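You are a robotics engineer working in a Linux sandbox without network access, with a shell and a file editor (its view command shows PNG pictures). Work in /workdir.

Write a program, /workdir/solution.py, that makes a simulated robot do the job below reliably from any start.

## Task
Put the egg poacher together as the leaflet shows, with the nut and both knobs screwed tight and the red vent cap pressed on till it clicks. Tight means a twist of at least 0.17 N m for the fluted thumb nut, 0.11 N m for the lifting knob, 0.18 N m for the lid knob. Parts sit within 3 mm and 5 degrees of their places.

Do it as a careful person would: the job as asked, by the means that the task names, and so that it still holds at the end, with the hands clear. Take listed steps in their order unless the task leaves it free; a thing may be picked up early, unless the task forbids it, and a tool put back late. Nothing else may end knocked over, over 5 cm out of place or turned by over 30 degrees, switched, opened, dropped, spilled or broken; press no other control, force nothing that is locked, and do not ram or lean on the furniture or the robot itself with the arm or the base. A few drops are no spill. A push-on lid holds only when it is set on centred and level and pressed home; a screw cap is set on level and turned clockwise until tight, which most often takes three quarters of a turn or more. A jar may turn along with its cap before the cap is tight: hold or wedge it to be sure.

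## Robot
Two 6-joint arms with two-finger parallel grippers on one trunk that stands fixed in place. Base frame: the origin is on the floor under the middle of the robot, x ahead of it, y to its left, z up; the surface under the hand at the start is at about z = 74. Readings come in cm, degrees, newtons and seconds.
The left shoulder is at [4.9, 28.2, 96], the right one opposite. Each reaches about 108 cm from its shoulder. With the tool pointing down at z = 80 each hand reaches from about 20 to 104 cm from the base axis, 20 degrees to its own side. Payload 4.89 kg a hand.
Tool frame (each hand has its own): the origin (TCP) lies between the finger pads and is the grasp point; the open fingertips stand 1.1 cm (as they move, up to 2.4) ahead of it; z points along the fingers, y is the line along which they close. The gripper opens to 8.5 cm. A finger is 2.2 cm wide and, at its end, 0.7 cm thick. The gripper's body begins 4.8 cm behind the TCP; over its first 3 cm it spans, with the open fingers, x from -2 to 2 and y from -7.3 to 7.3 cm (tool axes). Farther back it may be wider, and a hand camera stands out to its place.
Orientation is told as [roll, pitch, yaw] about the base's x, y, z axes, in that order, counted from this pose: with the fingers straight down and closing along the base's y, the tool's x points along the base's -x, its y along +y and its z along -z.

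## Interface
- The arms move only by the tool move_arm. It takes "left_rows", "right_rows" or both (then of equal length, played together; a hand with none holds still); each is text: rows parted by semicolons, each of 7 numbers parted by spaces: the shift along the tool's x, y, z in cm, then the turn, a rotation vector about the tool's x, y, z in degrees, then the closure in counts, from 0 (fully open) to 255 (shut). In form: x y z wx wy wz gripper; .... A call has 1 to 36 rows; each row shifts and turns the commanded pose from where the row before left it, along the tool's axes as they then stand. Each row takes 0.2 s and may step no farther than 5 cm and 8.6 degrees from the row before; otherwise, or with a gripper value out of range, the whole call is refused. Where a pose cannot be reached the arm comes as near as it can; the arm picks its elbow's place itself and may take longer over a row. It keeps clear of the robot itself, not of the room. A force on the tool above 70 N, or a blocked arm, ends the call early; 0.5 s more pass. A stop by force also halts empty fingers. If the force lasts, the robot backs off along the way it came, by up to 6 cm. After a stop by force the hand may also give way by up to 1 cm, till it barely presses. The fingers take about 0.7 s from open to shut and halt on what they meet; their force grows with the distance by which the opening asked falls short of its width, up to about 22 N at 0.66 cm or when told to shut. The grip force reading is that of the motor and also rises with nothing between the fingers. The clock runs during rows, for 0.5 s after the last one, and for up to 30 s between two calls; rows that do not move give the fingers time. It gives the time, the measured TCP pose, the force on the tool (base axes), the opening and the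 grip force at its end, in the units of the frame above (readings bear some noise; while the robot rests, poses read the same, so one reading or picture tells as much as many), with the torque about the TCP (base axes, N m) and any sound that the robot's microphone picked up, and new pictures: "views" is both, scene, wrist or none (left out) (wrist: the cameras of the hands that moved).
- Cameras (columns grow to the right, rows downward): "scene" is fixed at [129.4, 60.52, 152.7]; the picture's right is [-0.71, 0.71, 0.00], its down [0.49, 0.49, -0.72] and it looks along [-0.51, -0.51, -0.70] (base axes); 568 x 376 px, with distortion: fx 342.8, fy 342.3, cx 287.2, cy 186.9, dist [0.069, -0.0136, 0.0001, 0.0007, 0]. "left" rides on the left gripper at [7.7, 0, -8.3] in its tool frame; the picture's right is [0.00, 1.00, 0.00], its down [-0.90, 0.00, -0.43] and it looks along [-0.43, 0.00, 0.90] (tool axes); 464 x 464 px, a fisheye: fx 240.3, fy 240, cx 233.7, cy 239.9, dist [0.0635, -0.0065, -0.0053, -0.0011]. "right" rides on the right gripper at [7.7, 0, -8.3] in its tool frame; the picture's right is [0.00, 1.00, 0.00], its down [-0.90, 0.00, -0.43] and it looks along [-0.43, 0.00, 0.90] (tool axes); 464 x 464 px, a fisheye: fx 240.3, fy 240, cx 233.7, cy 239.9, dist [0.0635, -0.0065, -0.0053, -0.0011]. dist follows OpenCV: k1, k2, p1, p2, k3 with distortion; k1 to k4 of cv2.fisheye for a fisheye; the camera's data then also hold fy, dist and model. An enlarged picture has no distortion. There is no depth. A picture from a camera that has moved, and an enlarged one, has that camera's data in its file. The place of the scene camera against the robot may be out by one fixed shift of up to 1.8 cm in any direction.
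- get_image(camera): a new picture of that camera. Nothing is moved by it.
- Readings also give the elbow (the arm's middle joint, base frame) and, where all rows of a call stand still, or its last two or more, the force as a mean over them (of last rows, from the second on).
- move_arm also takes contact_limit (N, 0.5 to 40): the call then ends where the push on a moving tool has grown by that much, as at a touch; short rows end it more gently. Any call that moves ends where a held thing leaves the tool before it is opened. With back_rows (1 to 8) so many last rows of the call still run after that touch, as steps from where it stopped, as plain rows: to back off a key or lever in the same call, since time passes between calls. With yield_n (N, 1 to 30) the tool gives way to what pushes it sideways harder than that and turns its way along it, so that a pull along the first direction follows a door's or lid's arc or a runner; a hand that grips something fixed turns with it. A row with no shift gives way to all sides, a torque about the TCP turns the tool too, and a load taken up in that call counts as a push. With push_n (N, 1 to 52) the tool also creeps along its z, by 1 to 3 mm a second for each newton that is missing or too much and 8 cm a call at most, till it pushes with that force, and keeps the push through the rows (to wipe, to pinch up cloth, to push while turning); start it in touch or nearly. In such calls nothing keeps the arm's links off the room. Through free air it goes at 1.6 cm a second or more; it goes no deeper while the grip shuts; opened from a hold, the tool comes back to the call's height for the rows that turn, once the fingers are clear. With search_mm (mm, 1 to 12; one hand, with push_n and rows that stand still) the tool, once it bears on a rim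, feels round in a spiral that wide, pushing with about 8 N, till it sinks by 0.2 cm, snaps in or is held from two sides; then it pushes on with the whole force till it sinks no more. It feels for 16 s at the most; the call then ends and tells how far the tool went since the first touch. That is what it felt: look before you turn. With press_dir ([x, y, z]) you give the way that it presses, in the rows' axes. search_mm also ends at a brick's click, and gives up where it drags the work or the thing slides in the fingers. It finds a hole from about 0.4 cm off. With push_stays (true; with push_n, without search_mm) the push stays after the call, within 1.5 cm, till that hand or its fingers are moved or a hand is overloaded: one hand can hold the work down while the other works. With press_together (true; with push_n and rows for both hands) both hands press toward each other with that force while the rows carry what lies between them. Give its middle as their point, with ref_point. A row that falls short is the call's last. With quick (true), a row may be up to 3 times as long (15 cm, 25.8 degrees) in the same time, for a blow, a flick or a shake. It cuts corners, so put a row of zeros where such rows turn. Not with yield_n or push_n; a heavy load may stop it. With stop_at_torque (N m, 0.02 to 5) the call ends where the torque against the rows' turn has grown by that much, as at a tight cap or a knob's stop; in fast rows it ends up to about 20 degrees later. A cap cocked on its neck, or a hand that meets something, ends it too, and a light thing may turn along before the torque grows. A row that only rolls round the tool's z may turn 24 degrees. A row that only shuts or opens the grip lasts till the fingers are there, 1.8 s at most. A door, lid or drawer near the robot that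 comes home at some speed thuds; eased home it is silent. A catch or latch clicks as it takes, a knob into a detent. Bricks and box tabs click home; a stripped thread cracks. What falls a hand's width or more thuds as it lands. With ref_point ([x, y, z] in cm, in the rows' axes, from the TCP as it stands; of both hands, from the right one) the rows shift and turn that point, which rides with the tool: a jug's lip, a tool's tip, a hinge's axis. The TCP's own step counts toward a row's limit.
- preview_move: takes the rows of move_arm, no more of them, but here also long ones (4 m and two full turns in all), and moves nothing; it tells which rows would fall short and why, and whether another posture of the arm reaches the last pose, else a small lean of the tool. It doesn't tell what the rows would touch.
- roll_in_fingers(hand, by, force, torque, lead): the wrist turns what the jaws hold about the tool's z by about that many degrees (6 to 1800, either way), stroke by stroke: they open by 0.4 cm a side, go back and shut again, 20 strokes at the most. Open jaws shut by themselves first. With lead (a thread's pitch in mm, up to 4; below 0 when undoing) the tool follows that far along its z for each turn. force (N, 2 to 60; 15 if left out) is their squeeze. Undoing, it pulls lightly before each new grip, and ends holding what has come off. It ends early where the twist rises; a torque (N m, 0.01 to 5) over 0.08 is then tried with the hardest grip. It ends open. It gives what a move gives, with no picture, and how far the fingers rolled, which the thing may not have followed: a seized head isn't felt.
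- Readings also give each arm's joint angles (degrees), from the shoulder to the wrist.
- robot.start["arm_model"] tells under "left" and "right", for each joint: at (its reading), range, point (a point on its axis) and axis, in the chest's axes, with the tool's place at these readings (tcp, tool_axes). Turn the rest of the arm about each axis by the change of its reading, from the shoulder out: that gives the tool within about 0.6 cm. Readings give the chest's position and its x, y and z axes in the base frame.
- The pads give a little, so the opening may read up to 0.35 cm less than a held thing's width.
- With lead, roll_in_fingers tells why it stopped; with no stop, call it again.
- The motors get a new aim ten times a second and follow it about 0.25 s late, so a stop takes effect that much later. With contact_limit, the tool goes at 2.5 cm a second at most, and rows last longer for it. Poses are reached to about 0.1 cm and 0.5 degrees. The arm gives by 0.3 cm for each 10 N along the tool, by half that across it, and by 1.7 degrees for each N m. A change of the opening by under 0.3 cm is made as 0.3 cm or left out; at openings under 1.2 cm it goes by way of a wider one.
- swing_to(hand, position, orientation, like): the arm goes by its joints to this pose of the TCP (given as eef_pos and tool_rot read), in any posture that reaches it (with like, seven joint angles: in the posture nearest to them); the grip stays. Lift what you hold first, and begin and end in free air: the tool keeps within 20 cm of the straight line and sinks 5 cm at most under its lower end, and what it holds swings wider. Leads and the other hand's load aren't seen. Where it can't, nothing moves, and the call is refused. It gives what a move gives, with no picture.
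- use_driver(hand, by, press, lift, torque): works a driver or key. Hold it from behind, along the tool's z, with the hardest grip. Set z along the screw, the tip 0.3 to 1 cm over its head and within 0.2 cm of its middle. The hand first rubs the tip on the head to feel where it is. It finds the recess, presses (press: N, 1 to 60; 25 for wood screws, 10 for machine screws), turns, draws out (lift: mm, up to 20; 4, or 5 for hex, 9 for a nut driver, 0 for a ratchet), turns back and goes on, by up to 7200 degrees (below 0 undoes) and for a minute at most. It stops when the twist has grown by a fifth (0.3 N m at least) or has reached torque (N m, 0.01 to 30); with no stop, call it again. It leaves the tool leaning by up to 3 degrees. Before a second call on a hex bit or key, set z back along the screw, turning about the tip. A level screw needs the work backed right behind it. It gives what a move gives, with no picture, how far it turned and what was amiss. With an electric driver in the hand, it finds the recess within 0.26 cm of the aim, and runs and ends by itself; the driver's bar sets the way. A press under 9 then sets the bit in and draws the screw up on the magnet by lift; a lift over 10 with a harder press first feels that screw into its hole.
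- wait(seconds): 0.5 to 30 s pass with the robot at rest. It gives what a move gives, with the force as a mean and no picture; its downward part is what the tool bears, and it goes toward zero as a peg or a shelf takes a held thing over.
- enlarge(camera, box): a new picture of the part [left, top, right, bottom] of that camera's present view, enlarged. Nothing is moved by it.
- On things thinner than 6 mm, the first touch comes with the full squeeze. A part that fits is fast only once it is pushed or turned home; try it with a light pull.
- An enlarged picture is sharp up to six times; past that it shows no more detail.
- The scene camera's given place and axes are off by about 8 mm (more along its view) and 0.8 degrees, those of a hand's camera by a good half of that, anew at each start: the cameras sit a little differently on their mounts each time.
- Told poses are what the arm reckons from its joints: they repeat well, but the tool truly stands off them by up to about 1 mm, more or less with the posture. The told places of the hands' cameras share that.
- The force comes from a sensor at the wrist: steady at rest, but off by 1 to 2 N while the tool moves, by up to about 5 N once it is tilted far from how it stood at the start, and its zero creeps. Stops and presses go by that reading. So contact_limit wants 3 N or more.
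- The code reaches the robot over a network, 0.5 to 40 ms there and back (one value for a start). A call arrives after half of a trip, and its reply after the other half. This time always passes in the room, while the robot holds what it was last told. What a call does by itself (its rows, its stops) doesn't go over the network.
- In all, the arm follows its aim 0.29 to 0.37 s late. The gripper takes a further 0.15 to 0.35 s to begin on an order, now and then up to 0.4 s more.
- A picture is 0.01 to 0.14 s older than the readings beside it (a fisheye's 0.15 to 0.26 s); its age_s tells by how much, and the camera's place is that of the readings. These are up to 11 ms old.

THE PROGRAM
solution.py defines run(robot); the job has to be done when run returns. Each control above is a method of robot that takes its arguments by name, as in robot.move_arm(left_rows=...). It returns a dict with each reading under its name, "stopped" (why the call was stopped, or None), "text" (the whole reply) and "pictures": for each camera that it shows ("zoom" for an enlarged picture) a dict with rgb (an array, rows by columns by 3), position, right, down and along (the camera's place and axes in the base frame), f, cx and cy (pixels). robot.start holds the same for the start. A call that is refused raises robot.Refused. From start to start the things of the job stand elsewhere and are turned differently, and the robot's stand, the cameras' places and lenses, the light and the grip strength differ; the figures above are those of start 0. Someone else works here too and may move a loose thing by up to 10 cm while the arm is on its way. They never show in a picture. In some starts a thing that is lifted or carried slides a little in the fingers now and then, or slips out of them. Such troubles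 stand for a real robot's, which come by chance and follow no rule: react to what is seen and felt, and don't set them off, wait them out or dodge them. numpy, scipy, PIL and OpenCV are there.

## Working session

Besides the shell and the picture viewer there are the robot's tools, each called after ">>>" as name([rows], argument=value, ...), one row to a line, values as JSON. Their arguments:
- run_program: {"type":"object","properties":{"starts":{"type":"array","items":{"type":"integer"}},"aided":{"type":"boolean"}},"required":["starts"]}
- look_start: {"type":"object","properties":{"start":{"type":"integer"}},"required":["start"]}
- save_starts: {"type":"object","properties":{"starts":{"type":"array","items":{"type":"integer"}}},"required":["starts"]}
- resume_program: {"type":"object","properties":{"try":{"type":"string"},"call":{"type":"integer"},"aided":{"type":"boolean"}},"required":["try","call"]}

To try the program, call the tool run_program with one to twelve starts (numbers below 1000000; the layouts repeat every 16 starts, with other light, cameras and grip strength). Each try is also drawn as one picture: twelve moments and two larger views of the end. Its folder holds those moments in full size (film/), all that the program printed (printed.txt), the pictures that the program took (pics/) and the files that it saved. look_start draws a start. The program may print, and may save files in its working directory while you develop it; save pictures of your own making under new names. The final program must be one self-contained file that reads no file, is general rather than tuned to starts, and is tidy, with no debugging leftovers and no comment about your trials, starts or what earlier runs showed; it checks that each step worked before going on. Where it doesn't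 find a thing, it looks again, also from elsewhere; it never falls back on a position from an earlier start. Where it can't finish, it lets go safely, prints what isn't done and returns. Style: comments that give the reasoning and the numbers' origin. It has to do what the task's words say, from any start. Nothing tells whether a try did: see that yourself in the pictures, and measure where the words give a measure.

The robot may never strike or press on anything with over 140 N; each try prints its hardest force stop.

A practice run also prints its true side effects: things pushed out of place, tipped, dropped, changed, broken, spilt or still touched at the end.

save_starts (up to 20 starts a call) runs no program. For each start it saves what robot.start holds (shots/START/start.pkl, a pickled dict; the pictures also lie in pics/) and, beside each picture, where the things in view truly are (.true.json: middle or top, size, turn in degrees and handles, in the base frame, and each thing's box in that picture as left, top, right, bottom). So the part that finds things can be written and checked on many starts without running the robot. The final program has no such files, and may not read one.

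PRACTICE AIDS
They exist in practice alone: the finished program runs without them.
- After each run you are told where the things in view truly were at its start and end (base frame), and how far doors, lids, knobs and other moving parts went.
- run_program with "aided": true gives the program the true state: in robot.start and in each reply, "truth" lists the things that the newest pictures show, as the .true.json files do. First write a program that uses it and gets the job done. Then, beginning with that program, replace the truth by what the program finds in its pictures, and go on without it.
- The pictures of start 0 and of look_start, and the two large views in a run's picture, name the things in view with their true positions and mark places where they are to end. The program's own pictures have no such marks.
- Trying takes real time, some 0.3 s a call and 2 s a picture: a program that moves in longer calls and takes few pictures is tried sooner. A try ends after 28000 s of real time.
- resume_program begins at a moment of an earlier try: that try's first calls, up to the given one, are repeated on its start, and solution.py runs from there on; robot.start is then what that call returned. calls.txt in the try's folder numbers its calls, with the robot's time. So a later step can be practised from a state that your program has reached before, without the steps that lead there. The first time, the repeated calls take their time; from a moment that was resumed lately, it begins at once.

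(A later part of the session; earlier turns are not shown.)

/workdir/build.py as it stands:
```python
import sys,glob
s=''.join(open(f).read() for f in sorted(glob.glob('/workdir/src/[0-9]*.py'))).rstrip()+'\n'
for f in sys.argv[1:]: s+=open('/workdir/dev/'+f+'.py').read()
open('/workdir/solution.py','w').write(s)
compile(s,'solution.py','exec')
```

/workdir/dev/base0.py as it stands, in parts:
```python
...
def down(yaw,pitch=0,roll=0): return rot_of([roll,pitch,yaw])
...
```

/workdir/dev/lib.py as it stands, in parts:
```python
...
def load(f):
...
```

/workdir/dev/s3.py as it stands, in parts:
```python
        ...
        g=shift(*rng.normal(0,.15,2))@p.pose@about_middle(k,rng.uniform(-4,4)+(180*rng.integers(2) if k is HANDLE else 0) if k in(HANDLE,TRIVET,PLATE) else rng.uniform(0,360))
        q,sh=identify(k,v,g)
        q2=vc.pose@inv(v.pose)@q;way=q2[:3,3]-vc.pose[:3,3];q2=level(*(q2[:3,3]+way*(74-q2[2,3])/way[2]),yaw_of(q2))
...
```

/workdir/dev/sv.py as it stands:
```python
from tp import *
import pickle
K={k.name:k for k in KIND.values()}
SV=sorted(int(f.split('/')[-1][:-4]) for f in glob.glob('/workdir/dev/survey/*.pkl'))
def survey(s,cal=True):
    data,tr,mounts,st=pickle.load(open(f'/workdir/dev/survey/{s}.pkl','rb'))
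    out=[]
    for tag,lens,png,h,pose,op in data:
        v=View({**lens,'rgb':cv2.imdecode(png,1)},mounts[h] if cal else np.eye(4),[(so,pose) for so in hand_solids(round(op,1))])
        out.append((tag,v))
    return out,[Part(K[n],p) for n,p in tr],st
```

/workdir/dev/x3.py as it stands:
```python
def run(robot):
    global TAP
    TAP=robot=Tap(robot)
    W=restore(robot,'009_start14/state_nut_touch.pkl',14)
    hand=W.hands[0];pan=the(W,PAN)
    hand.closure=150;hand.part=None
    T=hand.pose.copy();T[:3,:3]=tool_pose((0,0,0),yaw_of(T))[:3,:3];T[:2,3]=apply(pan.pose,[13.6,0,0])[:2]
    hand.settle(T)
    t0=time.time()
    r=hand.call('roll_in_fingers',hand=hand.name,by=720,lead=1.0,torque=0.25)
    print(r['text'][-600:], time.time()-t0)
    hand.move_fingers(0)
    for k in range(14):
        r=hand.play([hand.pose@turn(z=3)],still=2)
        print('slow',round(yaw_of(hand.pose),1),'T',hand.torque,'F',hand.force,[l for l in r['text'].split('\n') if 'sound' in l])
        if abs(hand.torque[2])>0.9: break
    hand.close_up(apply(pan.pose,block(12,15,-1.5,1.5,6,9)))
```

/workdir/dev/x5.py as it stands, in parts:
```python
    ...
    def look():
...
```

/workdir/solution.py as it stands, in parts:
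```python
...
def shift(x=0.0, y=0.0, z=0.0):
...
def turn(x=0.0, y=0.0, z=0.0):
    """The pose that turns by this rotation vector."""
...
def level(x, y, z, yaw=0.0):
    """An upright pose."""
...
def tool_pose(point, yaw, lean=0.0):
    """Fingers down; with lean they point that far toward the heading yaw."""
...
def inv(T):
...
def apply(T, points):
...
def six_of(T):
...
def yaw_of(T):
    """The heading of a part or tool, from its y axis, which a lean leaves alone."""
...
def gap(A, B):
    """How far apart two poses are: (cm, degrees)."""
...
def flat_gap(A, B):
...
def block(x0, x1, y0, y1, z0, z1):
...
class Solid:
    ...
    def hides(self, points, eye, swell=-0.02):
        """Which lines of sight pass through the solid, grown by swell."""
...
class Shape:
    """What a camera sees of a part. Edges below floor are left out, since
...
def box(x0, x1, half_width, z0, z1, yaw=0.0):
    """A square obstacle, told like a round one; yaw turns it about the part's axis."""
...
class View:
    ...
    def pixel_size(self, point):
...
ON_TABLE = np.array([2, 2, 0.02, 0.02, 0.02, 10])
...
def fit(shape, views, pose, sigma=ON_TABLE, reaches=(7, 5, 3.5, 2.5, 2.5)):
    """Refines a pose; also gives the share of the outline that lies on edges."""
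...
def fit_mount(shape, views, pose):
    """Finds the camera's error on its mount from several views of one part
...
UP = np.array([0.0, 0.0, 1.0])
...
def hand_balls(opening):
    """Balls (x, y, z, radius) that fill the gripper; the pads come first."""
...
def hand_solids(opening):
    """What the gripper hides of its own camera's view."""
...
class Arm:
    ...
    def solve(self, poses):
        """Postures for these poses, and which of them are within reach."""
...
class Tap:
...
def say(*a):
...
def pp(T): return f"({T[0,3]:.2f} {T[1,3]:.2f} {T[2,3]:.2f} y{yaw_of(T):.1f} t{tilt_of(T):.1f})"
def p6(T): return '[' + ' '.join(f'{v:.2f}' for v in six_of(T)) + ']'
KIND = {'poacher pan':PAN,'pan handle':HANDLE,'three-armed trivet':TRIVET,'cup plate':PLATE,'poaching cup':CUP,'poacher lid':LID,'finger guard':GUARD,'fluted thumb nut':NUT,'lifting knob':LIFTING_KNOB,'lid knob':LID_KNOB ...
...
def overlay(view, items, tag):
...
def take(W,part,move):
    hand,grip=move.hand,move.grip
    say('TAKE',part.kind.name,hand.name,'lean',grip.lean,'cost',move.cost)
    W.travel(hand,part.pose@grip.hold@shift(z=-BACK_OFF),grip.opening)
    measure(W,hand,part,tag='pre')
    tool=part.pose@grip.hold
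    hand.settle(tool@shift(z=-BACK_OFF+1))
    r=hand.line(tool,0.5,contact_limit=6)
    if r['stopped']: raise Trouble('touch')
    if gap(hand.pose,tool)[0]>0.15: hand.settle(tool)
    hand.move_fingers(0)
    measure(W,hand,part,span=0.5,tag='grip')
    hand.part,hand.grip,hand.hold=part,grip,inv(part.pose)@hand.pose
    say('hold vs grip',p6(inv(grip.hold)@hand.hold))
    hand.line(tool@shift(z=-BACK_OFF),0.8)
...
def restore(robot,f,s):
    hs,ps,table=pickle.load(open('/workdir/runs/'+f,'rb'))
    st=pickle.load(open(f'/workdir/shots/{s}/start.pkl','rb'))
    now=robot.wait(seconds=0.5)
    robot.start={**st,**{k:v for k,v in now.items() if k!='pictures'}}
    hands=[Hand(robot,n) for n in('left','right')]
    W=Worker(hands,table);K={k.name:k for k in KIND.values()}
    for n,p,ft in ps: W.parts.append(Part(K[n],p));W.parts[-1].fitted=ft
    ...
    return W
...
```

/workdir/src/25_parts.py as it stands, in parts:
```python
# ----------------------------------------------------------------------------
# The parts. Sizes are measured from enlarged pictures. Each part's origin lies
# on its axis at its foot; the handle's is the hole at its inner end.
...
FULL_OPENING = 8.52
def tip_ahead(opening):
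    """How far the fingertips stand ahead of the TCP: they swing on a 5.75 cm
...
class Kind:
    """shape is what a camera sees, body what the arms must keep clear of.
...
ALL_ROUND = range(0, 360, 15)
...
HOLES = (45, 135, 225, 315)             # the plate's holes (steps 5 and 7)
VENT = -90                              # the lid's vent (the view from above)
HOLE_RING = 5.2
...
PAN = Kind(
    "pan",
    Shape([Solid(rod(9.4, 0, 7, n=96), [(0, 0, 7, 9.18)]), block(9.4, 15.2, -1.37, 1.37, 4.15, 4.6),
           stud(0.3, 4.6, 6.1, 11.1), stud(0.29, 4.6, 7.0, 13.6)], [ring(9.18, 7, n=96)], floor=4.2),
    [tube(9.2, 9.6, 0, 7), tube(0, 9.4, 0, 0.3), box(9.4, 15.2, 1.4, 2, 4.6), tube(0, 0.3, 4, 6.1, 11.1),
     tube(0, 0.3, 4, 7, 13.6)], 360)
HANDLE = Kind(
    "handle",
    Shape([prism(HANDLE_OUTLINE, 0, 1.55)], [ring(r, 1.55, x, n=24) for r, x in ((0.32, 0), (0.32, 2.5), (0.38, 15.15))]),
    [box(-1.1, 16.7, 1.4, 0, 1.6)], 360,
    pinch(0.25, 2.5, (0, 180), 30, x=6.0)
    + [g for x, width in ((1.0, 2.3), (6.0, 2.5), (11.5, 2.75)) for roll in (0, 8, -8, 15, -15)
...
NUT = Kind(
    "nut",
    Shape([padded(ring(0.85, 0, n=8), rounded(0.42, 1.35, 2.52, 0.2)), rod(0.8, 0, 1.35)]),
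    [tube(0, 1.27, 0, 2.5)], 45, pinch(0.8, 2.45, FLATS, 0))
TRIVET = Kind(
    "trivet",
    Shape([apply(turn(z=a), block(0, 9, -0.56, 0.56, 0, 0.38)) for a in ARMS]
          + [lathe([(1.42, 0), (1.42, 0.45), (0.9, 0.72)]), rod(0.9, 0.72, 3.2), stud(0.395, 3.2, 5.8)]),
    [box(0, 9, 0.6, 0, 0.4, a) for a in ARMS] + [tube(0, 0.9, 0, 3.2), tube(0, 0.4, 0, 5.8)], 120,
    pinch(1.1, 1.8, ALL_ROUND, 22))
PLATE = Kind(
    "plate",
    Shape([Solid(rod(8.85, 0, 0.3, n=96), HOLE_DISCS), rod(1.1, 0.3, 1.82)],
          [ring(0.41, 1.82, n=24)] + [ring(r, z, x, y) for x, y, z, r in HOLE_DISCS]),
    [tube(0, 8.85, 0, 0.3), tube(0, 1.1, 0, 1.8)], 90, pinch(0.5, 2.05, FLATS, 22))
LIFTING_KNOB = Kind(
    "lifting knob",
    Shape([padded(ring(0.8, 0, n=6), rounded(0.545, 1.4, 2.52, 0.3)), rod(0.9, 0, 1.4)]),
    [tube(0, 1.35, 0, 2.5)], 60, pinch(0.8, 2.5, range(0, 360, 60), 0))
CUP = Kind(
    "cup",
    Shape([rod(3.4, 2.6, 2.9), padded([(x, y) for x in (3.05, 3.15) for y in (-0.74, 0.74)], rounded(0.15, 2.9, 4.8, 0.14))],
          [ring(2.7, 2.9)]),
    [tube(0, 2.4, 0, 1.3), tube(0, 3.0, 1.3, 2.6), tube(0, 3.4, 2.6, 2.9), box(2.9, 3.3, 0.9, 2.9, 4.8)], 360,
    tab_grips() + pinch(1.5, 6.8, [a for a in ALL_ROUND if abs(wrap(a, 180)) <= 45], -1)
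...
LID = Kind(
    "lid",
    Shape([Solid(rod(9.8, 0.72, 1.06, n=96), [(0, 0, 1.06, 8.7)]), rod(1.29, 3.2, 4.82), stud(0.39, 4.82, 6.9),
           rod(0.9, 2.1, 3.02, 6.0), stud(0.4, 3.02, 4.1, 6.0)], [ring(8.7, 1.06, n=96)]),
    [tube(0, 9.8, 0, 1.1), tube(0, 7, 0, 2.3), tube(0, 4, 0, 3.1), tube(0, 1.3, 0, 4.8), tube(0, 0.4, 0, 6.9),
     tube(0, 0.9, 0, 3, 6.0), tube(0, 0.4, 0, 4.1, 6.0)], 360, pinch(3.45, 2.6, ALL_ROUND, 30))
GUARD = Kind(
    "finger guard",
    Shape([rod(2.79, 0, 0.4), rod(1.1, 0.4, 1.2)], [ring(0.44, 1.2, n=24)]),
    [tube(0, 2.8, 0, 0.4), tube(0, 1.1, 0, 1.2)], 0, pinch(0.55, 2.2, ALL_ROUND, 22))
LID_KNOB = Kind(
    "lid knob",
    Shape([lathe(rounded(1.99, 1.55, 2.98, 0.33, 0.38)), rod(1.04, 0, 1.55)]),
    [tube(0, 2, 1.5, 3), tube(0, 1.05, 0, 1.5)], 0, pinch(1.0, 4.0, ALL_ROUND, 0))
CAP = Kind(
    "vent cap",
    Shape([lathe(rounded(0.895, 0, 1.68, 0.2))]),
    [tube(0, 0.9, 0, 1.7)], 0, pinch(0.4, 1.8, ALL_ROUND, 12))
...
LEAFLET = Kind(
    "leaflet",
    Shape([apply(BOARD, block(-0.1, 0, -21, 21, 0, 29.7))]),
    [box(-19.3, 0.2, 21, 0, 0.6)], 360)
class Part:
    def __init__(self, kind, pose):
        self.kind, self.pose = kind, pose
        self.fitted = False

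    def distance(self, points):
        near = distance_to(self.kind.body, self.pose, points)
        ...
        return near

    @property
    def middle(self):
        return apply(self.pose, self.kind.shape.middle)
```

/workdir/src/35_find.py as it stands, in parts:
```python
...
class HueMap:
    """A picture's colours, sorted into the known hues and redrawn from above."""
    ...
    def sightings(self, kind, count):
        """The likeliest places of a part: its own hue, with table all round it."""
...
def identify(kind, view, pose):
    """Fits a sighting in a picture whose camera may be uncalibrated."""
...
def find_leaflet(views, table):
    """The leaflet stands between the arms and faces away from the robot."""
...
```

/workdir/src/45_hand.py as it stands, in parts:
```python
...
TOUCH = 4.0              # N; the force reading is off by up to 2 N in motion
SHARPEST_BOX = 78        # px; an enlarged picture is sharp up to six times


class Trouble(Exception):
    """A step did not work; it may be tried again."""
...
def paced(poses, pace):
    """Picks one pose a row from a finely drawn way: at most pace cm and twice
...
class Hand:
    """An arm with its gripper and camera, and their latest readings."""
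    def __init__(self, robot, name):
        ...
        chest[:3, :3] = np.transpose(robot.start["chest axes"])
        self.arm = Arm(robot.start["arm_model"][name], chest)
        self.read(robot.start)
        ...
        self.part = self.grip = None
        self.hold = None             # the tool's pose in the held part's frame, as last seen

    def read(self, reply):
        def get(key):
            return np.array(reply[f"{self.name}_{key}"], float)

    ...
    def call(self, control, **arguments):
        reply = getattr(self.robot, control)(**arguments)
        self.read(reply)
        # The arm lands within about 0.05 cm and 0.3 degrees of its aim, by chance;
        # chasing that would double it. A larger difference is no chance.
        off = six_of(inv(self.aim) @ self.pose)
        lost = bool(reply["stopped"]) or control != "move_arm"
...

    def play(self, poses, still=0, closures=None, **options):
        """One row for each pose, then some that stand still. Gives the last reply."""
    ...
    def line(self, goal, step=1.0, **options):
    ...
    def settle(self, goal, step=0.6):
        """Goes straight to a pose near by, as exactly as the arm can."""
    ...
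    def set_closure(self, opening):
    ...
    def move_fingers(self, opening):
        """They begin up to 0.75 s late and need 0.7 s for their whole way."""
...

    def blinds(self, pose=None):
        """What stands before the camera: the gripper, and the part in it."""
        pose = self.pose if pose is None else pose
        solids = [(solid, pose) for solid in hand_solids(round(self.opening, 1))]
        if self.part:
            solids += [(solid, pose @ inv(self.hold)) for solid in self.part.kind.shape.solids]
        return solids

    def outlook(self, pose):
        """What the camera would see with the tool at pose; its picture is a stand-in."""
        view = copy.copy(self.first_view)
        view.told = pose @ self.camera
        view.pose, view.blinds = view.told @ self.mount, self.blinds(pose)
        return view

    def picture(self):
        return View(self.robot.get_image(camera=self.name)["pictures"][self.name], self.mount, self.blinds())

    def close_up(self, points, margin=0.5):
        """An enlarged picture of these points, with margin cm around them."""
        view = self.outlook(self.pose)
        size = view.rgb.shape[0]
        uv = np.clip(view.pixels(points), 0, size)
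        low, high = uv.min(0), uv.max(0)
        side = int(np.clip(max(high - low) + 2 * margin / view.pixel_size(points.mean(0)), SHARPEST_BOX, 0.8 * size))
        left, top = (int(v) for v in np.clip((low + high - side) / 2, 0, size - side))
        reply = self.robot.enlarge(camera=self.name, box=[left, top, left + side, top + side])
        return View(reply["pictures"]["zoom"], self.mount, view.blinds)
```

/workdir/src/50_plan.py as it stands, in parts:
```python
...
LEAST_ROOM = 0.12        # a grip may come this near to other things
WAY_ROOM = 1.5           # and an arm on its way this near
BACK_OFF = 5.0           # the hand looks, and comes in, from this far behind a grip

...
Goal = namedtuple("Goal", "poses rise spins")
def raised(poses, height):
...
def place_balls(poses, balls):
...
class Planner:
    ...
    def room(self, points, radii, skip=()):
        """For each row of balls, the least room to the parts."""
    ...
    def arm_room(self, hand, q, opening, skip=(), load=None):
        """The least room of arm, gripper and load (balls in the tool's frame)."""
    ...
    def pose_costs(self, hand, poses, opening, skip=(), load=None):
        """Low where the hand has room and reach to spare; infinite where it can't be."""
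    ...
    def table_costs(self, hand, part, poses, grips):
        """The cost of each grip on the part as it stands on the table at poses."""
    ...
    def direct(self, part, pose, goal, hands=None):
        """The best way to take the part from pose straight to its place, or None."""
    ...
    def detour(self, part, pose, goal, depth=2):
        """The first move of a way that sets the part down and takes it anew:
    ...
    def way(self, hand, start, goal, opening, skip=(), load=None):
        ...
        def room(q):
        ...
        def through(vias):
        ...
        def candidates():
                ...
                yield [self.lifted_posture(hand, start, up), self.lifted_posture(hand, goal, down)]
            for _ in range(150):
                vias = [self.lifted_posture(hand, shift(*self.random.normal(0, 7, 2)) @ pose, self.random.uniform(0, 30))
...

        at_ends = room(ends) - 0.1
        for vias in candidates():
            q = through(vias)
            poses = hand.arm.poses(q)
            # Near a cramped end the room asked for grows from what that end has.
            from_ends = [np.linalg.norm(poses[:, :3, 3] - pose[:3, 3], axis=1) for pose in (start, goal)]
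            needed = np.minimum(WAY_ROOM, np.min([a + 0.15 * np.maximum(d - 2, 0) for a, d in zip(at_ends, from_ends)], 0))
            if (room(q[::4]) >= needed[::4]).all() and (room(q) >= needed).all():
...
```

View /workdir/pics/m.png

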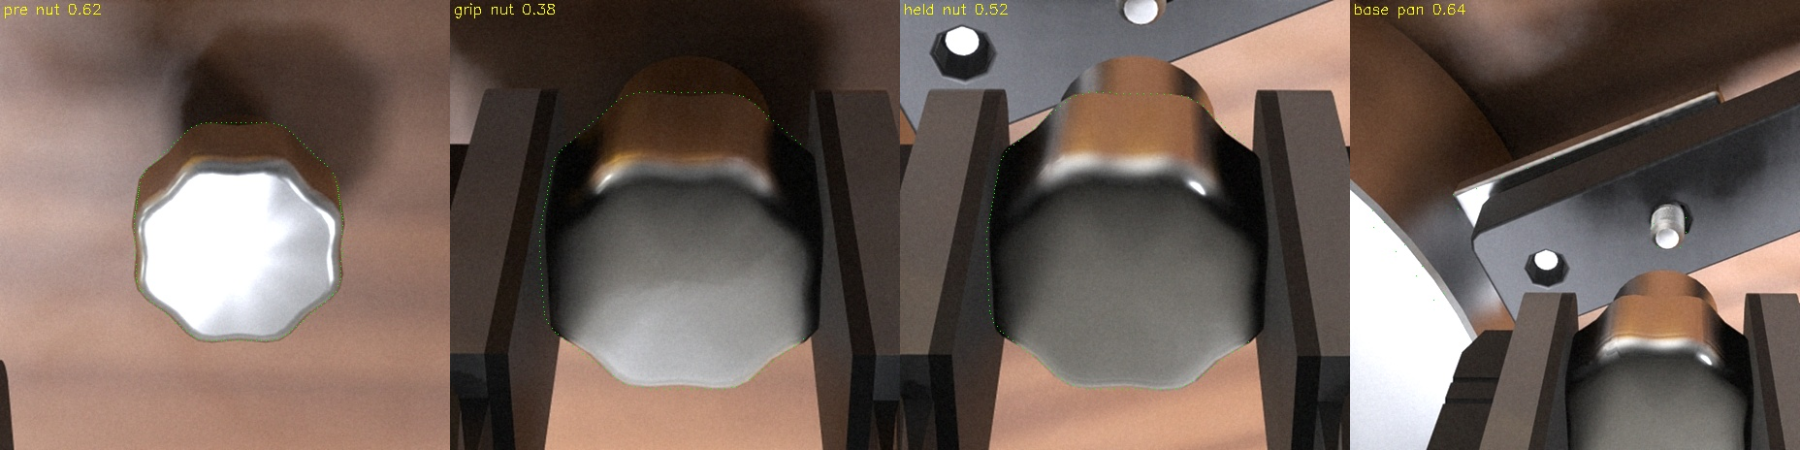

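```bash
cd /workdir
python3 - <<'E'
s=open('src/45_hand.py').read()
s=s.replace('''SHARPEST_BOX = 78        # px; an enlarged picture is sharp up to six times
''','''SHARPEST_BOX = 78        # px; an enlarged picture is sharp up to six times
LEAST_FIELD = 8.0        # cm; a closer view shows more detail than the shapes have
GIVE = np.array([0.015, 0.015, 0.03])    # cm per N across and along an upright tool, as stated
''')
s=s.replace('''        self.hold = None             # the tool's pose in the held part's frame, as last seen
''','''        self.hold = None             # the tool's pose in the held part's frame, as last seen
        self.bias = None             # what a free fit of the held part gets wrong
        self.tare = None             # the free force reading, while the hand works in touch
        self.heard = ""
''')
s=s.replace('''        self.read(reply)
        # The arm lands''','''        self.read(reply)
        self.heard += reply["text"]
        bent = np.zeros(3) if self.tare is None else GIVE * (self.force - self.tare)
        # The arm lands''')
s=s.replace("off = six_of(inv(self.aim) @ self.pose)","off = six_of(inv(self.aim) @ shift(*-bent) @ self.pose)")
s=s.replace('''    def play(self''','''    @property
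    def push(self):
        """How hard the hand presses down."""
        return self.force[2] - self.tare[2]

    @property
    def held_pose(self):
        return self.pose @ inv(self.hold)

    def play(self''')
s=s.replace('''        side = int(np.clip(max(high - low) + 2 * margin / view.pixel_size(points.mean(0)), SHARPEST_BOX, 0.8 * size))
''','''        pixel = view.pixel_size(points.mean(0))
        side = int(np.clip(max(*(high - low + 2 * margin / pixel), LEAST_FIELD / pixel), SHARPEST_BOX, 0.8 * size))
''')
s=s.replace('''    def blinds(self, pose=None):
        """What stands before the camera: the gripper, and the part in it."""
        pose = self.pose if pose is None else pose
        solids = [(solid, pose) for solid in hand_solids(round(self.opening, 1))]
        if self.part:
            solids += [(solid, pose @ inv(self.hold)) for solid in self.part.kind.shape.solids]
        return solids

    def outlook(self, pose):
        """What the camera would see with the tool at pose; its picture is a stand-in."""
        view = copy.copy(self.first_view)
        view.told = pose @ self.camera
        view.pose, view.blinds = view.told @ self.mount, self.blinds(pose)
        return view
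''','''    def blinds(self):
        return [(solid, self.pose) for solid in hand_solids(round(self.opening, 1))]
''')
s=s.replace('''        view = self.outlook(self.pose)
''','''        view = copy.copy(self.first_view)
        view.pose = self.pose @ self.camera @ self.mount
''').replace("self.mount, view.blinds)","self.mount, self.blinds())")
open('src/45_hand.py','w').write(s)

s=open('src/25_parts.py').read()
s=s.replace('''        self.fitted = False

''','''        self.base = None             # the part that it sits on, once it is in its place
        self.riders = []             # the parts that sit on it

    @property
    def loose(self):
        return self.base is None and self.kind not in (PAN, LEAFLET)

    def move(self, pose):
        for rider in self.riders:
            rider.move(pose @ inv(self.pose) @ rider.pose)
        self.pose = pose

    def covers(self, point):
        """Whether the part stands on this spot of the table."""
        return self.distance(np.array([(*point[:2], self.pose[2, 3] + z) for z in (0.15, 1.0)])).min() < 0.3

''')
s=s.rstrip()+'''


COUNTS = {PAN: 1, LID: 1, PLATE: 1, TRIVET: 1, HANDLE: 1, CUP: 4, GUARD: 1, LID_KNOB: 1, NUT: 1, LIFTING_KNOB: 1, CAP: 1}
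# Until the table has been seen, the arms keep out of a block as high as the leaflet.
UNSEEN = Kind("unseen", Shape([block(22, 130, -90, 90, 0, 27)]), [box(22, 130, 90, 0, 27)], 0)


'''
open('src/25_parts.py','w').write(s)

s=open('src/50_plan.py').read()
s=s.replace('''BACK_OFF = 5.0 ''','''CRUISE = 7.5             # the hand crosses the table above any part that may have been moved there
BACK_OFF = 5.0 ''')
s=s.replace('''        at_ends = room(ends) - 0.1
        for vias in candidates():
            q = through(vias)
            poses = hand.arm.poses(q)
            # Near a cramped end the room asked for grows from what that end has.
            from_ends = [np.linalg.norm(poses[:, :3, 3] - pose[:3, 3], axis=1) for pose in (start, goal)]
''','''        def height(poses):
            balls = np.vstack([hand_balls(round(opening, 1))] + [load] * (load is not None))
            return (place_balls(poses, balls)[..., 2] - balls[:, 3]).min(1) - self.table

        at_ends, end_heights = room(ends) - 0.1, height(np.array([start, goal])) - 0.3
        for tried, vias in enumerate(candidates()):
            q = through(vias)
            poses = hand.arm.poses(q)
            # Near a low or cramped end, what is asked for grows from what that end has.
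            from_ends = [np.linalg.norm(poses[:, :3, 3] - pose[:3, 3], axis=1) for pose in (start, goal)]
            cruise = np.minimum(CRUISE, np.min([h + 0.4 * d for h, d in zip(end_heights, from_ends)], 0))
            if tried < 100 and (height(poses) < cruise).any():
                continue
''')
s=s.replace("for _ in range(150):","for _ in range(250):")
open('src/50_plan.py','w').write(s)
E
cat > src/60_work.py <<'E'
# ----------------------------------------------------------------------------
# Moving about, and finding out where things are
# ----------------------------------------------------------------------------

# TCP places (x, y to the hand's own side, height over the table) that together
# show all that the arms reach; the later ones are for a second look.
LOOKOUTS = [(60, 12, 36), (84, 12, 32), (84, 42, 32), (58, 45, 34)]
MORE_LOOKOUTS = [(45, 30, 38), (72, 28, 33), (72, 0, 34), (72, 58, 33), (90, 28, 31), (42, 55, 36)]
LEAST_SCORE = 0.55       # a part in plain view scores over 0.7 by its colours
LEAST_SHARE = 0.42       # and shows edges along over half its outline; a wrong one seldom 0.4

Finding = namedtuple("Finding", "merit part hand view")


class Surveyor(Planner):
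    def the(self, kind):
        return next(part for part in self.parts if part.kind is kind)

    def rest_pose(self, hand):
        """Out to its own side and high, where it hides nothing and leaves the other hand the table."""
        return tool_pose((48, math.copysign(58, hand.arm.shoulder[1]), self.table + 38), 0)

    def load_of(self, hand):
        if not hand.part:
            return None
        balls = hand.part.kind.balls.copy()
        balls[:, :3] = apply(inv(hand.hold), balls[:, :3])
        return balls

    def rest(self, hand):
        if gap(hand.pose, self.rest_pose(hand))[0] > 3:
            self.drive(hand, self.rest_pose(hand), hand.opening)

    def travel(self, hand, goal, opening=None):
        """Brings a hand to goal by a free way; the other one makes room first."""
        for other in self.hands:
            if other is not hand:
                self.rest(other)
        self.drive(hand, goal, hand.opening if opening is None else opening)

    def drive(self, hand, goal, opening):
        way = self.way(hand, hand.pose, goal, max(opening, hand.opening), [hand.part], self.load_of(hand))
        if way is None:
            raise Trouble("there is no free way")
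        if not hand.part:
            hand.set_closure(opening)
        hand.tare = None
        reply = hand.play(paced(way, 3.0 if hand.part else 4.0), still=2)
        if reply["stopped"]:
            raise Trouble(f"the {hand.name} arm was stopped: {reply['stopped']}")

    def viewpoint(self, hand, point, yaw, lean, distance):
        """The tool's pose that has point in the middle of the picture."""
        pose = tool_pose((0, 0, 0), yaw, lean)
        camera = pose @ hand.camera
        return shift(*(point - distance * camera[:3, 2] - camera[:3, 3])) @ pose

    def heading_to(self, hand, point):
        return math.degrees(math.atan2(*(point - hand.arm.shoulder)[1::-1]))

    def go_to_see(self, point, distance, hands=None, first_yaw=0):
        """Brings a camera about that far from point, looking nearly straight down; gives its hand."""
        options = []
        for hand in hands or self.hands:
            angles = list(itertools.product(first_yaw + np.array([0, 35, -35, 70, -70]), (0, -12, 12, 24)))
            poses = np.array([self.viewpoint(hand, point, self.heading_to(hand, point) + a, lean, distance) for a, lean in angles])
            costs = self.pose_costs(hand, poses, FULL_OPENING) + [abs(a - first_yaw) / 150 + abs(lean) / 30 for a, lean in angles]
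            options += [(cost + flat_gap(hand.pose, pose) / 100, hand, pose) for cost, pose in zip(costs, poses) if np.isfinite(cost)]
        if not options:
            raise Trouble("no camera can be brought there")
        _, hand, pose = min(options, key=lambda option: option[0])
        self.travel(hand, pose, FULL_OPENING)
        return hand

    def lookouts(self, places):
        """Visits these lookouts with each hand, as far as it can."""
        for hand in self.hands:
            for x, y, height in places:
                pose = tool_pose((x, math.copysign(y, hand.arm.shoulder[1]), self.table + height), 0)
                if np.isfinite(self.pose_costs(hand, pose[None], FULL_OPENING)[0]):
                    self.travel(hand, pose, FULL_OPENING)
                    yield hand

    def on_table(self, view, pose):
        """The pose moved along the line of sight till it stands on the table."""
        way = pose[:3, 3] - view.pose[:3, 3]
        return level(*(pose[:3, 3] + way * (self.table - pose[2, 3]) / way[2]), yaw_of(pose))

    def scan(self, hand, view, kinds, known):
        """Takes a close look at whatever resembles one of kinds and is not a known part."""
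        hues, findings = HueMap(view, self.table), []
        for kind in kinds:
            for score, _, pose in hues.sightings(kind, COUNTS[kind] + 1):
                part = Part(kind, pose)
                sure = known + [finding.part for finding in findings if finding.merit > 0.6]
                if score < LEAST_SCORE or any(other.covers(part.middle) for other in sure):
                    continue
                turns = range(0, 360, 45) if kind is PAN else [0]      # its bracket may lie anywhere around it
                close = hand.close_up(np.vstack([apply(pose @ turn(z=a), kind.shape.corners) for a in turns]), 1.5)
                pose, share = identify(kind, close, pose)
                if share > LEAST_SHARE:
                    findings.append(Finding(score * share, Part(kind, self.on_table(close, pose)), hand, close))
        return findings

    def survey(self):
        """Finds every part and the leaflet, and calibrates both hand cameras."""
        self.parts = [Part(UNSEEN, shift(z=self.table))]
        views, findings, chosen = [], [], []
        for places in (LOOKOUTS, MORE_LOOKOUTS):
            for hand in self.lookouts(places):
                views.append(hand.picture())
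                findings += self.scan(hand, views[-1], COUNTS, [f.part for f in findings if f.merit > 0.6])
            chosen = []
            for finding in sorted(findings, key=lambda f: -f.merit):
                part = finding.part
                if (sum(c.part.kind is part.kind for c in chosen) < COUNTS[part.kind]
                        and not any(c.part.covers(part.middle) or part.covers(c.part.middle) for c in chosen)):
                    chosen.append(finding)
            missing = [kind.name for kind, count in COUNTS.items() if sum(c.part.kind is kind for c in chosen) < count]
            if not missing:
                break
        else:
            raise Trouble("not found: " + ", ".join(missing))
        self.parts = [Part(LEAFLET, find_leaflet(views, self.table))] + [finding.part for finding in chosen]

        self.table = float(np.mean([self.calibrate(hand) for hand in self.hands[::-1]]))
        for view in views:
            hand = min(self.hands, key=lambda h: np.linalg.norm(view.told[:3, 3] - h.arm.shoulder))
            view.pose = view.told @ hand.mount
        self.the(LEAFLET).pose = find_leaflet(views, self.table)
        for _, part, hand, view in chosen:
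            view.pose = view.told @ hand.mount
            part.pose, _ = identify(part.kind, view, level(*part.pose[:2, 3], self.table, yaw_of(part.pose)))
            part.pose, _ = locate(part.kind, [view], self.on_table(view, part.pose), 0.5)
        corners = np.vstack([apply(part.pose, part.kind.shape.corners)[:, :2] for part in self.parts if part.kind is not LEAFLET])
        self.bare = cv2.convexHull(corners.astype(np.float32))

    def calibrate(self, hand):
        """Measures how the camera sits on its mount, by looking at one part
        from five sides. Gives the height of the part's foot: the table's."""
        orbit = [(-110, 0, 1.15), (-55, 20, 0.9), (0, -20, 1.1), (55, 15, 0.9), (110, 0, 1.15)]
        tours = []
        for part in self.parts:
            if part.kind in (PLATE, CUP, LID):
                heading, distance = self.heading_to(hand, part.middle), 20 + part.kind.shape.radius
                poses = np.array([self.viewpoint(hand, part.middle, heading + a, lean, distance * k) for a, lean, k in orbit])
                costs = self.pose_costs(hand, poses, FULL_OPENING)
                tours.append((np.minimum(costs, 3).sum() + 2 * (part.kind is LID), part, poses[np.isfinite(costs)]))
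        for _, part, poses in sorted(tours, key=lambda tour: tour[0]):
            views = []
            for pose in poses:
                self.travel(hand, pose, FULL_OPENING)
                views.append(hand.close_up(apply(part.pose, part.kind.shape.corners), 2.0))
            if len(views) >= 3:
                mount, pose, share = fit_mount(part.kind.shape, views, part.pose)
                if share > 0.7:
                    hand.mount = mount
                    return pose[2, 3]
        raise Trouble(f"the {hand.name} camera could not be calibrated")

    def views_of(self, hand, part, margin, focus=None):
        """Close-ups of a part and of a spot on it; the parts in front of it become blinds."""
        if hand.part:
            hand.part.pose = hand.held_pose
        corners = apply(part.pose, part.kind.shape.corners)
        views = [hand.close_up(corners, margin)] + ([] if focus is None else [hand.close_up(focus[None])])
        eye, probes = views[0].pose[:3, 3], corners[::len(corners) // 150 + 1]
        for other in self.parts:
            if other is not part:
                back = inv(other.pose)
                for solid in other.kind.shape.solids:
                    if solid.hides(apply(back, probes), apply(back, eye), 0.3).any():
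                        for view in views:
                            view.blinds.append((solid, other.pose))
        return views

    def measure(self, hand, part, span=1.2, sweep=0.0, focus=None):
        """Corrects the pose of a part that stands where it was, or near by. False if it is not there."""
        pose, share = locate(part.kind, self.views_of(hand, part, span, focus), part.pose, span, sweep)
        if share > LEAST_SHARE:
            part.move(pose)
        return share > LEAST_SHARE

    def find_again(self, part, around):
        """Looks for a part that was moved or has fallen: first near by, then everywhere."""
        def places():
            for distance, yaw in ((32, 0), (38, 70), (38, -70)):
                try:
                    yield self.go_to_see(np.r_[around[:2], self.table], distance, first_yaw=yaw)
                except Trouble:
                    continue
            yield from self.lookouts(LOOKOUTS)

        others = [other for other in self.parts if other is not part]
        for hand in places():
            findings = self.scan(hand, hand.picture(), [part.kind], [o for o in others if o.kind is part.kind or not o.loose])
            for _, found, _, view in sorted(findings, key=lambda f: -f.merit):
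                pose, share = locate(part.kind, [view], found.pose, 0.5)
                if share > LEAST_SHARE + 0.1:
                    part.move(pose)
                    return
        raise Trouble(f"the {part.kind.name} was not found again")


E
cat > src/70_fit.py <<'E'
# ----------------------------------------------------------------------------
# Handling: taking a part, setting it down, bringing it into its place
# ----------------------------------------------------------------------------

# A held part can slide between the pads and swing about the line through them.
IN_HAND = np.array([0.5, 0.5, 0.5, 4, 4, 4])
UNSLIPPED = np.array([0.3, 0.3, 0.02, 1, 1, 3])


class Gone(Trouble):
    """A part is not where it should be."""

    def __init__(self, part, around):
        super().__init__(f"the {part.kind.name} is not where it was")
        self.part, self.around = part, around


class Handler(Surveyor):
    def take(self, part, hand, grip):
        """Grips a part, sees how it lies in the fingers, and lifts it clear."""
        kind = part.kind
        self.travel(hand, part.pose @ grip.hold @ shift(z=-BACK_OFF), grip.opening)
        planned = part.pose
        if not self.measure(hand, part, sweep=180 if kind in (CUP, LID, NUT, LIFTING_KNOB) else 10):
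            raise Gone(part, part.middle)
        if gap(planned, part.pose)[1] > 4 or gap(planned, part.pose)[0] > 0.5:
            if not np.isfinite(self.table_costs(hand, part, part.pose, [grip])[0]) or gap(planned, part.pose)[1] > 35:
                raise Trouble(f"the {kind.name} needs another grip")
        tool = part.pose @ grip.hold
        self.grasp(hand, part, grip, tool)
        self.origin = part.pose
        # The fingers have centred the part, and turned it if it has flats.
        views = self.views_of(hand, part, 0.7)
        pose, share = locate(kind, views, part.pose, 0.5, 25 * (kind is PLATE))
        if share > LEAST_SHARE - 0.1:
            part.pose = pose
        hand.part, hand.grip, hand.hold = part, grip, inv(part.pose) @ hand.pose
        hand.bias = inv(part.pose) @ fit(kind.shape, views, part.pose, IN_HAND)[0]
        hand.line(tool @ shift(z=-BACK_OFF), 0.8)
        self.check_hold(hand)

    def grasp(self, hand, part, grip, tool):
        """Comes in along the fingers and shuts them; backs out if they meet anything or nothing."""
        back = tool @ shift(z=-BACK_OFF)
        hand.settle(tool @ shift(z=1 - BACK_OFF))
        if not hand.line(tool, 0.5, contact_limit=TOUCH + 2)["stopped"]:
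            if gap(hand.pose, tool)[0] > 0.15:
                hand.settle(tool)
            hand.move_fingers(0)
            # The pads give, so the opening may read 0.35 cm short.
            if -0.45 < hand.opening - grip.width < 0.35:
                return
            hand.move_fingers(grip.opening)
        hand.line(back, 0.8)
        raise Gone(part, part.middle)

    def check_hold(self, hand):
        if hand.part and hand.opening < 0.6 * hand.grip.width:
            part, hand.part = hand.part, None
            part.pose = level(*hand.held_pose[:2, 3], self.table, yaw_of(part.pose))
            raise Gone(part, hand.pose[:3, 3])

    def see_hold(self, hand):
        """Sees whether the held part has slid. One picture tells its distance
        only by its size, so a free fit counts only if it differs clearly from
        the one that was made as the part was taken."""
        self.check_hold(hand)
        part, expected = hand.part, hand.held_pose
        views = self.views_of(hand, part, 1.0)
        free, share = locate(part.kind, views, expected @ hand.bias, 1.0, 0, IN_HAND)
        if share < LEAST_SHARE - 0.1:
            raise Trouble(f"the {part.kind.name} lies badly in the fingers")
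        pose = free @ inv(hand.bias)
        slid = six_of(inv(expected) @ pose)
        if abs(slid[2]) < 0.15 and math.hypot(*slid[3:5]) < 2:
            pose, _ = fit(part.kind.shape, views, expected @ shift(*slid[:2]), UNSLIPPED)
        hand.hold = inv(pose) @ hand.pose

    def lower(self, hand, goal, height, beyond=0.25):
        """Lowers the held part from height above goal till it touches; gives the height that is left."""
        hand.tare = None
        hand.settle(raised(goal @ hand.hold, height))
        self.check_hold(hand)
        hand.tare = hand.force
        hand.line(raised(hand.aim, -height - beyond), max(0.1, (height + beyond) / 35), contact_limit=TOUCH)
        self.check_hold(hand)
        return hand.held_pose[2, 3] - goal[2, 3]

    def let_go(self, hand, back):
        """Opens without pressing, and draws the hand away to the pose back."""
        hand.part.pose = hand.held_pose
        if hand.tare is not None and hand.push > 3:
            hand.line(raised(hand.aim, -GIVE[2] * (1 - hand.push)))
        hand.move_fingers(hand.grip.opening)
        hand.part = hand.tare = None
        hand.line(back, 0.8, still=1)

    def put_down(self, hand, pose):
        """Sets the held part on the table at pose."""
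        part = hand.part
        self.travel(hand, pose @ hand.hold @ shift(z=-BACK_OFF))
        try:
            self.see_hold(hand)
        except Gone:
            raise
        except Trouble:
            pass         # it is set down by touch, and looked for anew if need be
        if self.lower(hand, pose, 1.2, 0.4) > 1.0:
            hand.line(pose @ hand.hold @ shift(z=-BACK_OFF))
            raise Trouble("something lies on the spot")
        self.let_go(hand, hand.pose @ shift(z=-BACK_OFF))
        part.pose = level(*part.pose[:2, 3], self.table, yaw_of(part.pose))
        self.measure(hand, part, sweep=10)

    def shift_part(self, part, move):
        self.take(part, move.hand, move.grip)
        self.put_down(move.hand, move.goal)


E
cat > src/80_job.py <<'E'
# ----------------------------------------------------------------------------
# The job
# ----------------------------------------------------------------------------

# pitch (cm) and start (the part's height over its seat as it meets the thread)
# are measured; tight (N m) is the task's. The trivet and the lid would turn
# along, so they are pressed down (N) while the thread runs and as it tightens.
Thread = namedtuple("Thread", "pitch start tight running_push tightening_push")
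# seats are poses in the frame of the part named by on. The part first meets
# that one entry cm above its seat, and is brought in at rise cm above it.
Step = namedtuple("Step", "kind on seats entry rise thread", defaults=[None])


def any_turn(x, z):
    return [level(x, 0, z, a) for a in ALL_ROUND]


CUP_STEP = Step(CUP, PLATE, [level(0, 0, -2.3, a) @ shift(HOLE_RING) for a in HOLES], 3.2, 8.0)
STEPS = [
    Step(HANDLE, PAN, [shift(11.1, 0, 4.6)], 2.4, 4.5),
    Step(NUT, PAN, any_turn(13.6, 6.2), 0.8, 3.5, Thread(0.11, 0.65, 0.17, 2, 2)),
    Step(TRIVET, PAN, [level(0, 0, 0.4, a) for a in (0, 120, 240)], 6.7, 8.5),
    Step(PLATE, TRIVET, [level(0, 0, 3.25, a) for a in (0, 90, 180, 270)], 3.4, 5.5),
    Step(LIFTING_KNOB, PLATE, any_turn(0, 1.85), 0.8, 4.0, Thread(0.12, 0.7, 0.11, 8, 18)),
    CUP_STEP, CUP_STEP, CUP_STEP, CUP_STEP,
    Step(LID, PAN, [level(0, 0, 6.3, VENT)], 0.9, 4.0),
    Step(GUARD, LID, any_turn(0, 4.82), 2.1, 5.0),
    Step(LID_KNOB, LID, any_turn(0, 6.02), 0.9, 4.0, Thread(0.12, 0.7, 0.18, 8, 14)),
    Step(CAP, LID, any_turn(6.0, 3.02), 1.1, 4.0),
]
SEATED = 0.25            # cm; the task allows 0.3
ROLL_A_ROW = 20          # degrees; 24 are allowed
ATTEMPTS = 6


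class Fitter(Handler):
    def goal_of(self, step):
        base = self.the(step.on)
        poses = base.pose @ np.array(step.seats)
        free = [p for p in poses if not any(r.kind is step.kind and flat_gap(r.pose, p) < 2 for r in base.riders)]
        return Goal(np.array(free), step.rise, step.thread is not None)

    def fetch(self, step):
        """Takes a part for this step with a grip that fits; gives the hand and the seat."""
        for _ in range(4):
            goal = self.goal_of(step)
            parts = [part for part in self.parts if part.kind is step.kind and part.loose]
            moves = [(move, part) for part in parts if (move := self.direct(part, part.pose, goal))]
            if moves:
                move, part = min(moves, key=lambda pair: pair[0].cost)
                self.take(part, move.hand, move.grip)
                return move.hand, inv(self.the(step.on).pose) @ move.goal
            for part in parts:
                move = self.detour(part, part.pose, goal)
                if move:
                    self.shift_part(part, move)
                    break
            else:
                break
        raise Trouble(f"no way was found to bring the {step.kind.name} in")

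    def insert(self, hand, step, seat):
        """Lines the held part up with its seat by sight, and lowers it in."""
        base = self.the(step.on)
        rests_at = step.thread.start if step.thread else step.entry * (step.kind is CAP)
        self.travel(hand, raised(base.pose @ seat @ hand.hold, step.rise))
        for attempt in range(4):
            self.see_hold(hand)
            if not self.measure(hand, base, 1.0, 5, (base.pose @ seat)[:3, 3] + min(step.entry, 2.4) * UP):
                raise Gone(base, base.middle)
            left = self.lower(hand, base.pose @ seat, step.entry + 0.4)
            if left > rests_at + SEATED and attempt:
                hand.play([hand.aim], still=2, push_n=8, search_mm=3)
                left = hand.held_pose[2, 3] - (base.pose @ seat)[2, 3]
            if left < rests_at + SEATED:
                return
            hand.line(raised(hand.pose, step.rise - left), 0.5)
        raise Trouble(f"the {step.kind.name} does not go in")

    def free_roll(self, hand, way):
        """How far the wrist can roll from here, clockwise (way 1) or back (-1)."""
        angles = np.arange(5, 340, 5)
        poses = np.array([hand.aim @ turn(z=way * a) for a in angles])
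        q, ok = hand.arm.solve(poses)
        ok &= self.arm_room(hand, q, hand.grip.opening, [hand.part]) > LEAST_ROOM
        return 5 * int(np.argmin(np.r_[ok, False]))

    def regrip(self, hand, tool):
        """Opens, rolls back as far as the wrist can by whole flats, and shuts again about tool."""
        period = hand.part.kind.period or 5
        unloaded = raised(hand.aim, GIVE[2] * hand.push)
        hand.play([unloaded])
        hand.move_fingers(hand.grip.opening)
        hand.tare = None
        angle = self.free_roll(hand, -1) // period * period
        rows = math.ceil(angle / ROLL_A_ROW)
        hand.play([hand.aim @ turn(z=-angle * k / rows) for k in range(1, rows + 1)], still=1)
        hand.settle(tool_pose(tool, yaw_of(hand.pose)))
        hand.tare, zero = hand.force, hand.torque[2]
        hand.move_fingers(0)
        self.check_hold(hand)
        return zero

    def screw(self, hand, step, seat):
        """Runs a nut or knob down its thread, stroke by stroke, and tightens it."""
        thread, part = step.thread, hand.part
        start = hand.held_pose
        axis = level(*start[:3, 3])
        # The first stroke goes about the part's own axis, however it lies in the fingers.
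        first = raised(hand.aim, GIVE[2] * (hand.push - min(thread.running_push, 5)))
        angles = np.arange(8, self.free_roll(hand, 1), 8)
        hand.play([first] + [axis @ level(0, 0, -thread.pitch * a / 360, -a) @ inv(axis) @ first for a in angles],
                  stop_at_torque=0.12)
        self.check_hold(hand)
        lift = hand.grip.hold[2, 3]
        home = (self.the(step.on).pose @ seat)[2, 3] + lift
        height = hand.held_pose[2, 3] + lift
        hand.hold = hand.grip.hold
        for _ in range(20):
            zero = self.regrip(hand, (*axis[:2, 3], max(height, home)))
            pressed = raised(hand.aim, -GIVE[2] * thread.running_push)
            angle = self.free_roll(hand, 1)
            angles = np.linspace(0, angle, math.ceil(angle / ROLL_A_ROW) + 1)
            reply = hand.play([pressed] + [pressed @ level(0, 0, thread.pitch * a / 360, a) for a in angles],
                              stop_at_torque=0.65 * thread.tight)
            height = hand.pose[2, 3]
            if reply["stopped"] or height < home + 0.05:
                if self.free_roll(hand, 1) < 45:
                    zero = self.regrip(hand, (*axis[:2, 3], max(height, home)))
                if self.tighten(hand, thread, zero):
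                    if height > home + SEATED + 0.1:
                        raise Trouble(f"the {part.kind.name} is stuck above its seat")
                    return
        raise Trouble(f"the {part.kind.name} does not get tight")

    def tighten(self, hand, thread, zero):
        """Turns on by small steps, reading the twist at rest, till it is well over
        the task's figure: the reading is uncertain by 0.03 N m."""
        aim = raised(hand.aim, GIVE[2] * (hand.push - thread.tightening_push))
        twists = []
        for angle in range(0, 42, 3):
            hand.play([aim @ turn(z=angle)], still=2)
            twists.append(hand.torque[2] - zero)
            if twists[-1] > thread.tight + 0.06:
                return True
        if hand.part.kind is NUT and max(twists) > 0.1:
            # The fingers slip on the nut at about this twist; this control squeezes harder.
            hand.play([raised(hand.aim, GIVE[2] * hand.push)])
            hand.heard, hand.tare = "", None
            hand.call("roll_in_fingers", hand=hand.name, by=120, lead=10 * thread.pitch, torque=thread.tight + 0.08)
            hand.tare = hand.force
            return "torque asked for" in hand.heard
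        return max(twists) > thread.tight + 0.035

    def press_cap(self, hand, cap, goal):
        """Presses the cap home with the shut fingertips, harder by steps, till it clicks."""
        ahead = tip_ahead(0) + CAP.shape.corners[:, 2].max()
        tool = tool_pose(goal[:3, 3] + ahead * UP, yaw_of(hand.pose))
        hand.move_fingers(0)
        hand.settle(raised(tool, 1.6))
        hand.tare = hand.force
        hand.line(tool, 0.1, contact_limit=TOUCH)
        # Push fits take up to 45 N.
        for force in (12, 22, 32, 42, 50):
            if "click" in hand.heard:
                break
            hand.line(raised(hand.aim, GIVE[2] * (hand.push - force)), 0.1, still=2)
        left = hand.pose[2, 3] - tool[2, 3]
        hand.line(raised(hand.pose, 3), 0.4)
        hand.tare = None
        if "click" not in hand.heard or left > SEATED:
            raise Trouble("the vent cap did not click")

    def do_step(self, step):
        hand, seat = self.fetch(step)
        part, base = hand.part, self.the(step.on)
        hand.heard = ""
        self.insert(hand, step, seat)
        if step.thread:
            self.screw(hand, step, seat)
        self.let_go(hand, raised(hand.pose, 5))
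        part.pose, part.base = base.pose @ (seat if step.kind is CUP else step.seats[0]), base
        base.riders.append(part)
        if step.kind is CAP:
            self.press_cap(hand, part, part.pose)
        self.inspect(part)

    def inspect(self, part):
        pan = self.the(PAN)
        hand = self.go_to_see(part.middle, 28)
        self.measure(hand, pan, 1.0, 5)
        pose, share = locate(part.kind, self.views_of(hand, part, 1.0), part.pose, 0.8, 30)
        return pose, share

    def recover(self, trouble):
        for hand in self.hands:
            try:
                self.check_hold(hand)
            except Gone as gone:
                trouble = gone
            if hand.part:
                self.put_down(hand, self.origin)
        if isinstance(trouble, Gone):
            self.find_again(trouble.part, trouble.around)

    def assemble(self):
        self.survey()
        for step in STEPS:
            for attempt in range(ATTEMPTS):
                try:
                    self.do_step(step)
                    break
                except Trouble as trouble:
                    print(trouble)
                    self.recover(trouble)
            else:
                raise Trouble(f"the {step.kind.name} could not be fitted")


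def run(robot):
    hands = [Hand(robot, name) for name in ("left", "right")]
    fitter = Fitter(hands, 74.0)
    try:
        fitter.assemble()
    except Trouble as trouble:
        print("Not done:", trouble)
    for hand in hands:
        fitter.rest(hand)
E
cat > dev/tr.py <<'E'
# tracing of the real program (dev only)
def wrapm(cls,name,before=None,after=None):
    f=getattr(cls,name)
    def g(self,*a,**k):
        if before: say(before(self,*a,**k))
        t0=time.time()
        try: r=f(self,*a,**k)
        except Trouble as e:
            if not getattr(e,'said',0): say('TROUBLE in',name,':',e);e.said=1
            raise
        if after: say(after(self,r,*a,**k),f'({time.time()-t0:.0f}s)')
        return r
    setattr(cls,name,g)
_locate=locate
def locate(kind,views,pose,span,sweep=0.0,sigma=ON_TABLE):
    p,sh=_locate(kind,views,pose,span,sweep,sigma)
    who=sys._getframe(1).f_code.co_name
    if who=='measure': who=sys._getframe(2).f_code.co_name
    if who not in('identify','survey'):
        say('see',who,kind.name,pp(p),'moved',p6(inv(pose)@p),f'share {sh:.2f}')
        for i,v in enumerate(views): overlay(v,[(kind.shape,p)],f'{who}{i} {kind.name} {sh:.2f}')
    return p,sh
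wrapm(Fitter,'survey',after=lambda W,r:f'SURVEY table {W.table:.2f} '+'; '.join(p.kind.name+pp(p.pose) for p in W.parts)+' mounts '+' '.join(p6(h.mount) for h in W.hands))
wrapm(Fitter,'scan',after=lambda W,r,*a:'scan '+' '.join(f'{f.part.kind.name}{pp(f.part.pose)}{f.merit:.2f}' for f in r))
wrapm(Fitter,'take',lambda W,p,h,g:f'TAKE {p.kind.name} {pp(p.pose)} {h.name} lean {g.lean} width {g.width} fits {g.fits}',lambda W,r,p,h,g:'hold vs grip '+p6(inv(g.hold)@h.hold)+' bias '+p6(h.bias))
wrapm(Fitter,'see_hold',after=lambda W,r,h:'hold vs grip '+p6(inv(h.grip.hold)@h.hold))
wrapm(Fitter,'put_down',lambda W,h,p:f'PUT {h.part.kind.name} {pp(p)}')
wrapm(Fitter,'lower',after=lambda W,r,h,*a:f'LOWERED {h.part.kind.name} left {r:.2f} push {h.push:.1f}')
wrapm(Fitter,'screw',lambda W,h,*a:'SCREW')
wrapm(Fitter,'tighten',lambda W,h,t,z:f'TIGHTEN zero {z}',lambda W,r,*a:f'TIGHT {r}')
wrapm(Fitter,'find_again',lambda W,p,a:f'FIND {p.kind.name}',lambda W,r,p,a:f'FOUND {pp(p.pose)}')
wrapm(Fitter,'fetch');wrapm(Fitter,'insert');wrapm(Fitter,'press_cap',lambda *a:'PRESS')
_do=Fitter.do_step
def do_step(W,step):
    n=sum(p.base is not None for p in W.parts)
    say('STEP',n,step.kind.name,'call',TAP.n,'t',TAP.t)
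    if not any(h.part for h in W.hands):
        pickle.dump(([(h.mount,h.closure,h.camera) for h in W.hands],[(p.kind.name,p.pose,p.base and W.parts.index(p.base)) for p in W.parts],W.table,W.bare),open(f'state_{TAP.n+BASE}.pkl','wb'))
    return _do(W,step)
Fitter.do_step=do_step
BASE=0
_run=run
def run(robot):
    global TAP,STEPS,BASE
    TAP=robot=Tap(robot)
    if 'arm_model' not in robot.start or robot.start['t']>0:
        f=open('/workdir/dev/resume.txt').read().split()[0];BASE=int(f.split('_')[-1][:-4])
        hs,ps,table,bare=pickle.load(open('/workdir/runs/'+f,'rb'))
        st=pickle.load(open(f"/workdir/shots/{int(f.split('start')[1].split('/')[0])%16}/start.pkl",'rb'))
        now=robot.wait(seconds=0.5)
        pics={n:robot.get_image(camera=n)['pictures'][n] for n in('left','right')}
        robot.start={**st,**now,'pictures':pics}
        def survey(W):
            K={k.name:k for k in KIND.values()};W.table,W.bare=table,bare;W.parts=[Part(K[n],p) for n,p,b in ps]
            for p,(_,_,b) in zip(W.parts,ps):
                if b is not None: p.base=W.parts[b];p.base.riders.append(p)
            for h,(m,c,cam) in zip(W.hands,hs): h.mount,h.closure=m,c
        Fitter.survey=survey;STEPS=STEPS[sum(b is not None for _,_,b in ps):]
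    _run(robot)
E
python3 build.py hook tr && python3 -c "
import runpy;runpy.run_path('solution.py')"
```

```text
(no output)
```

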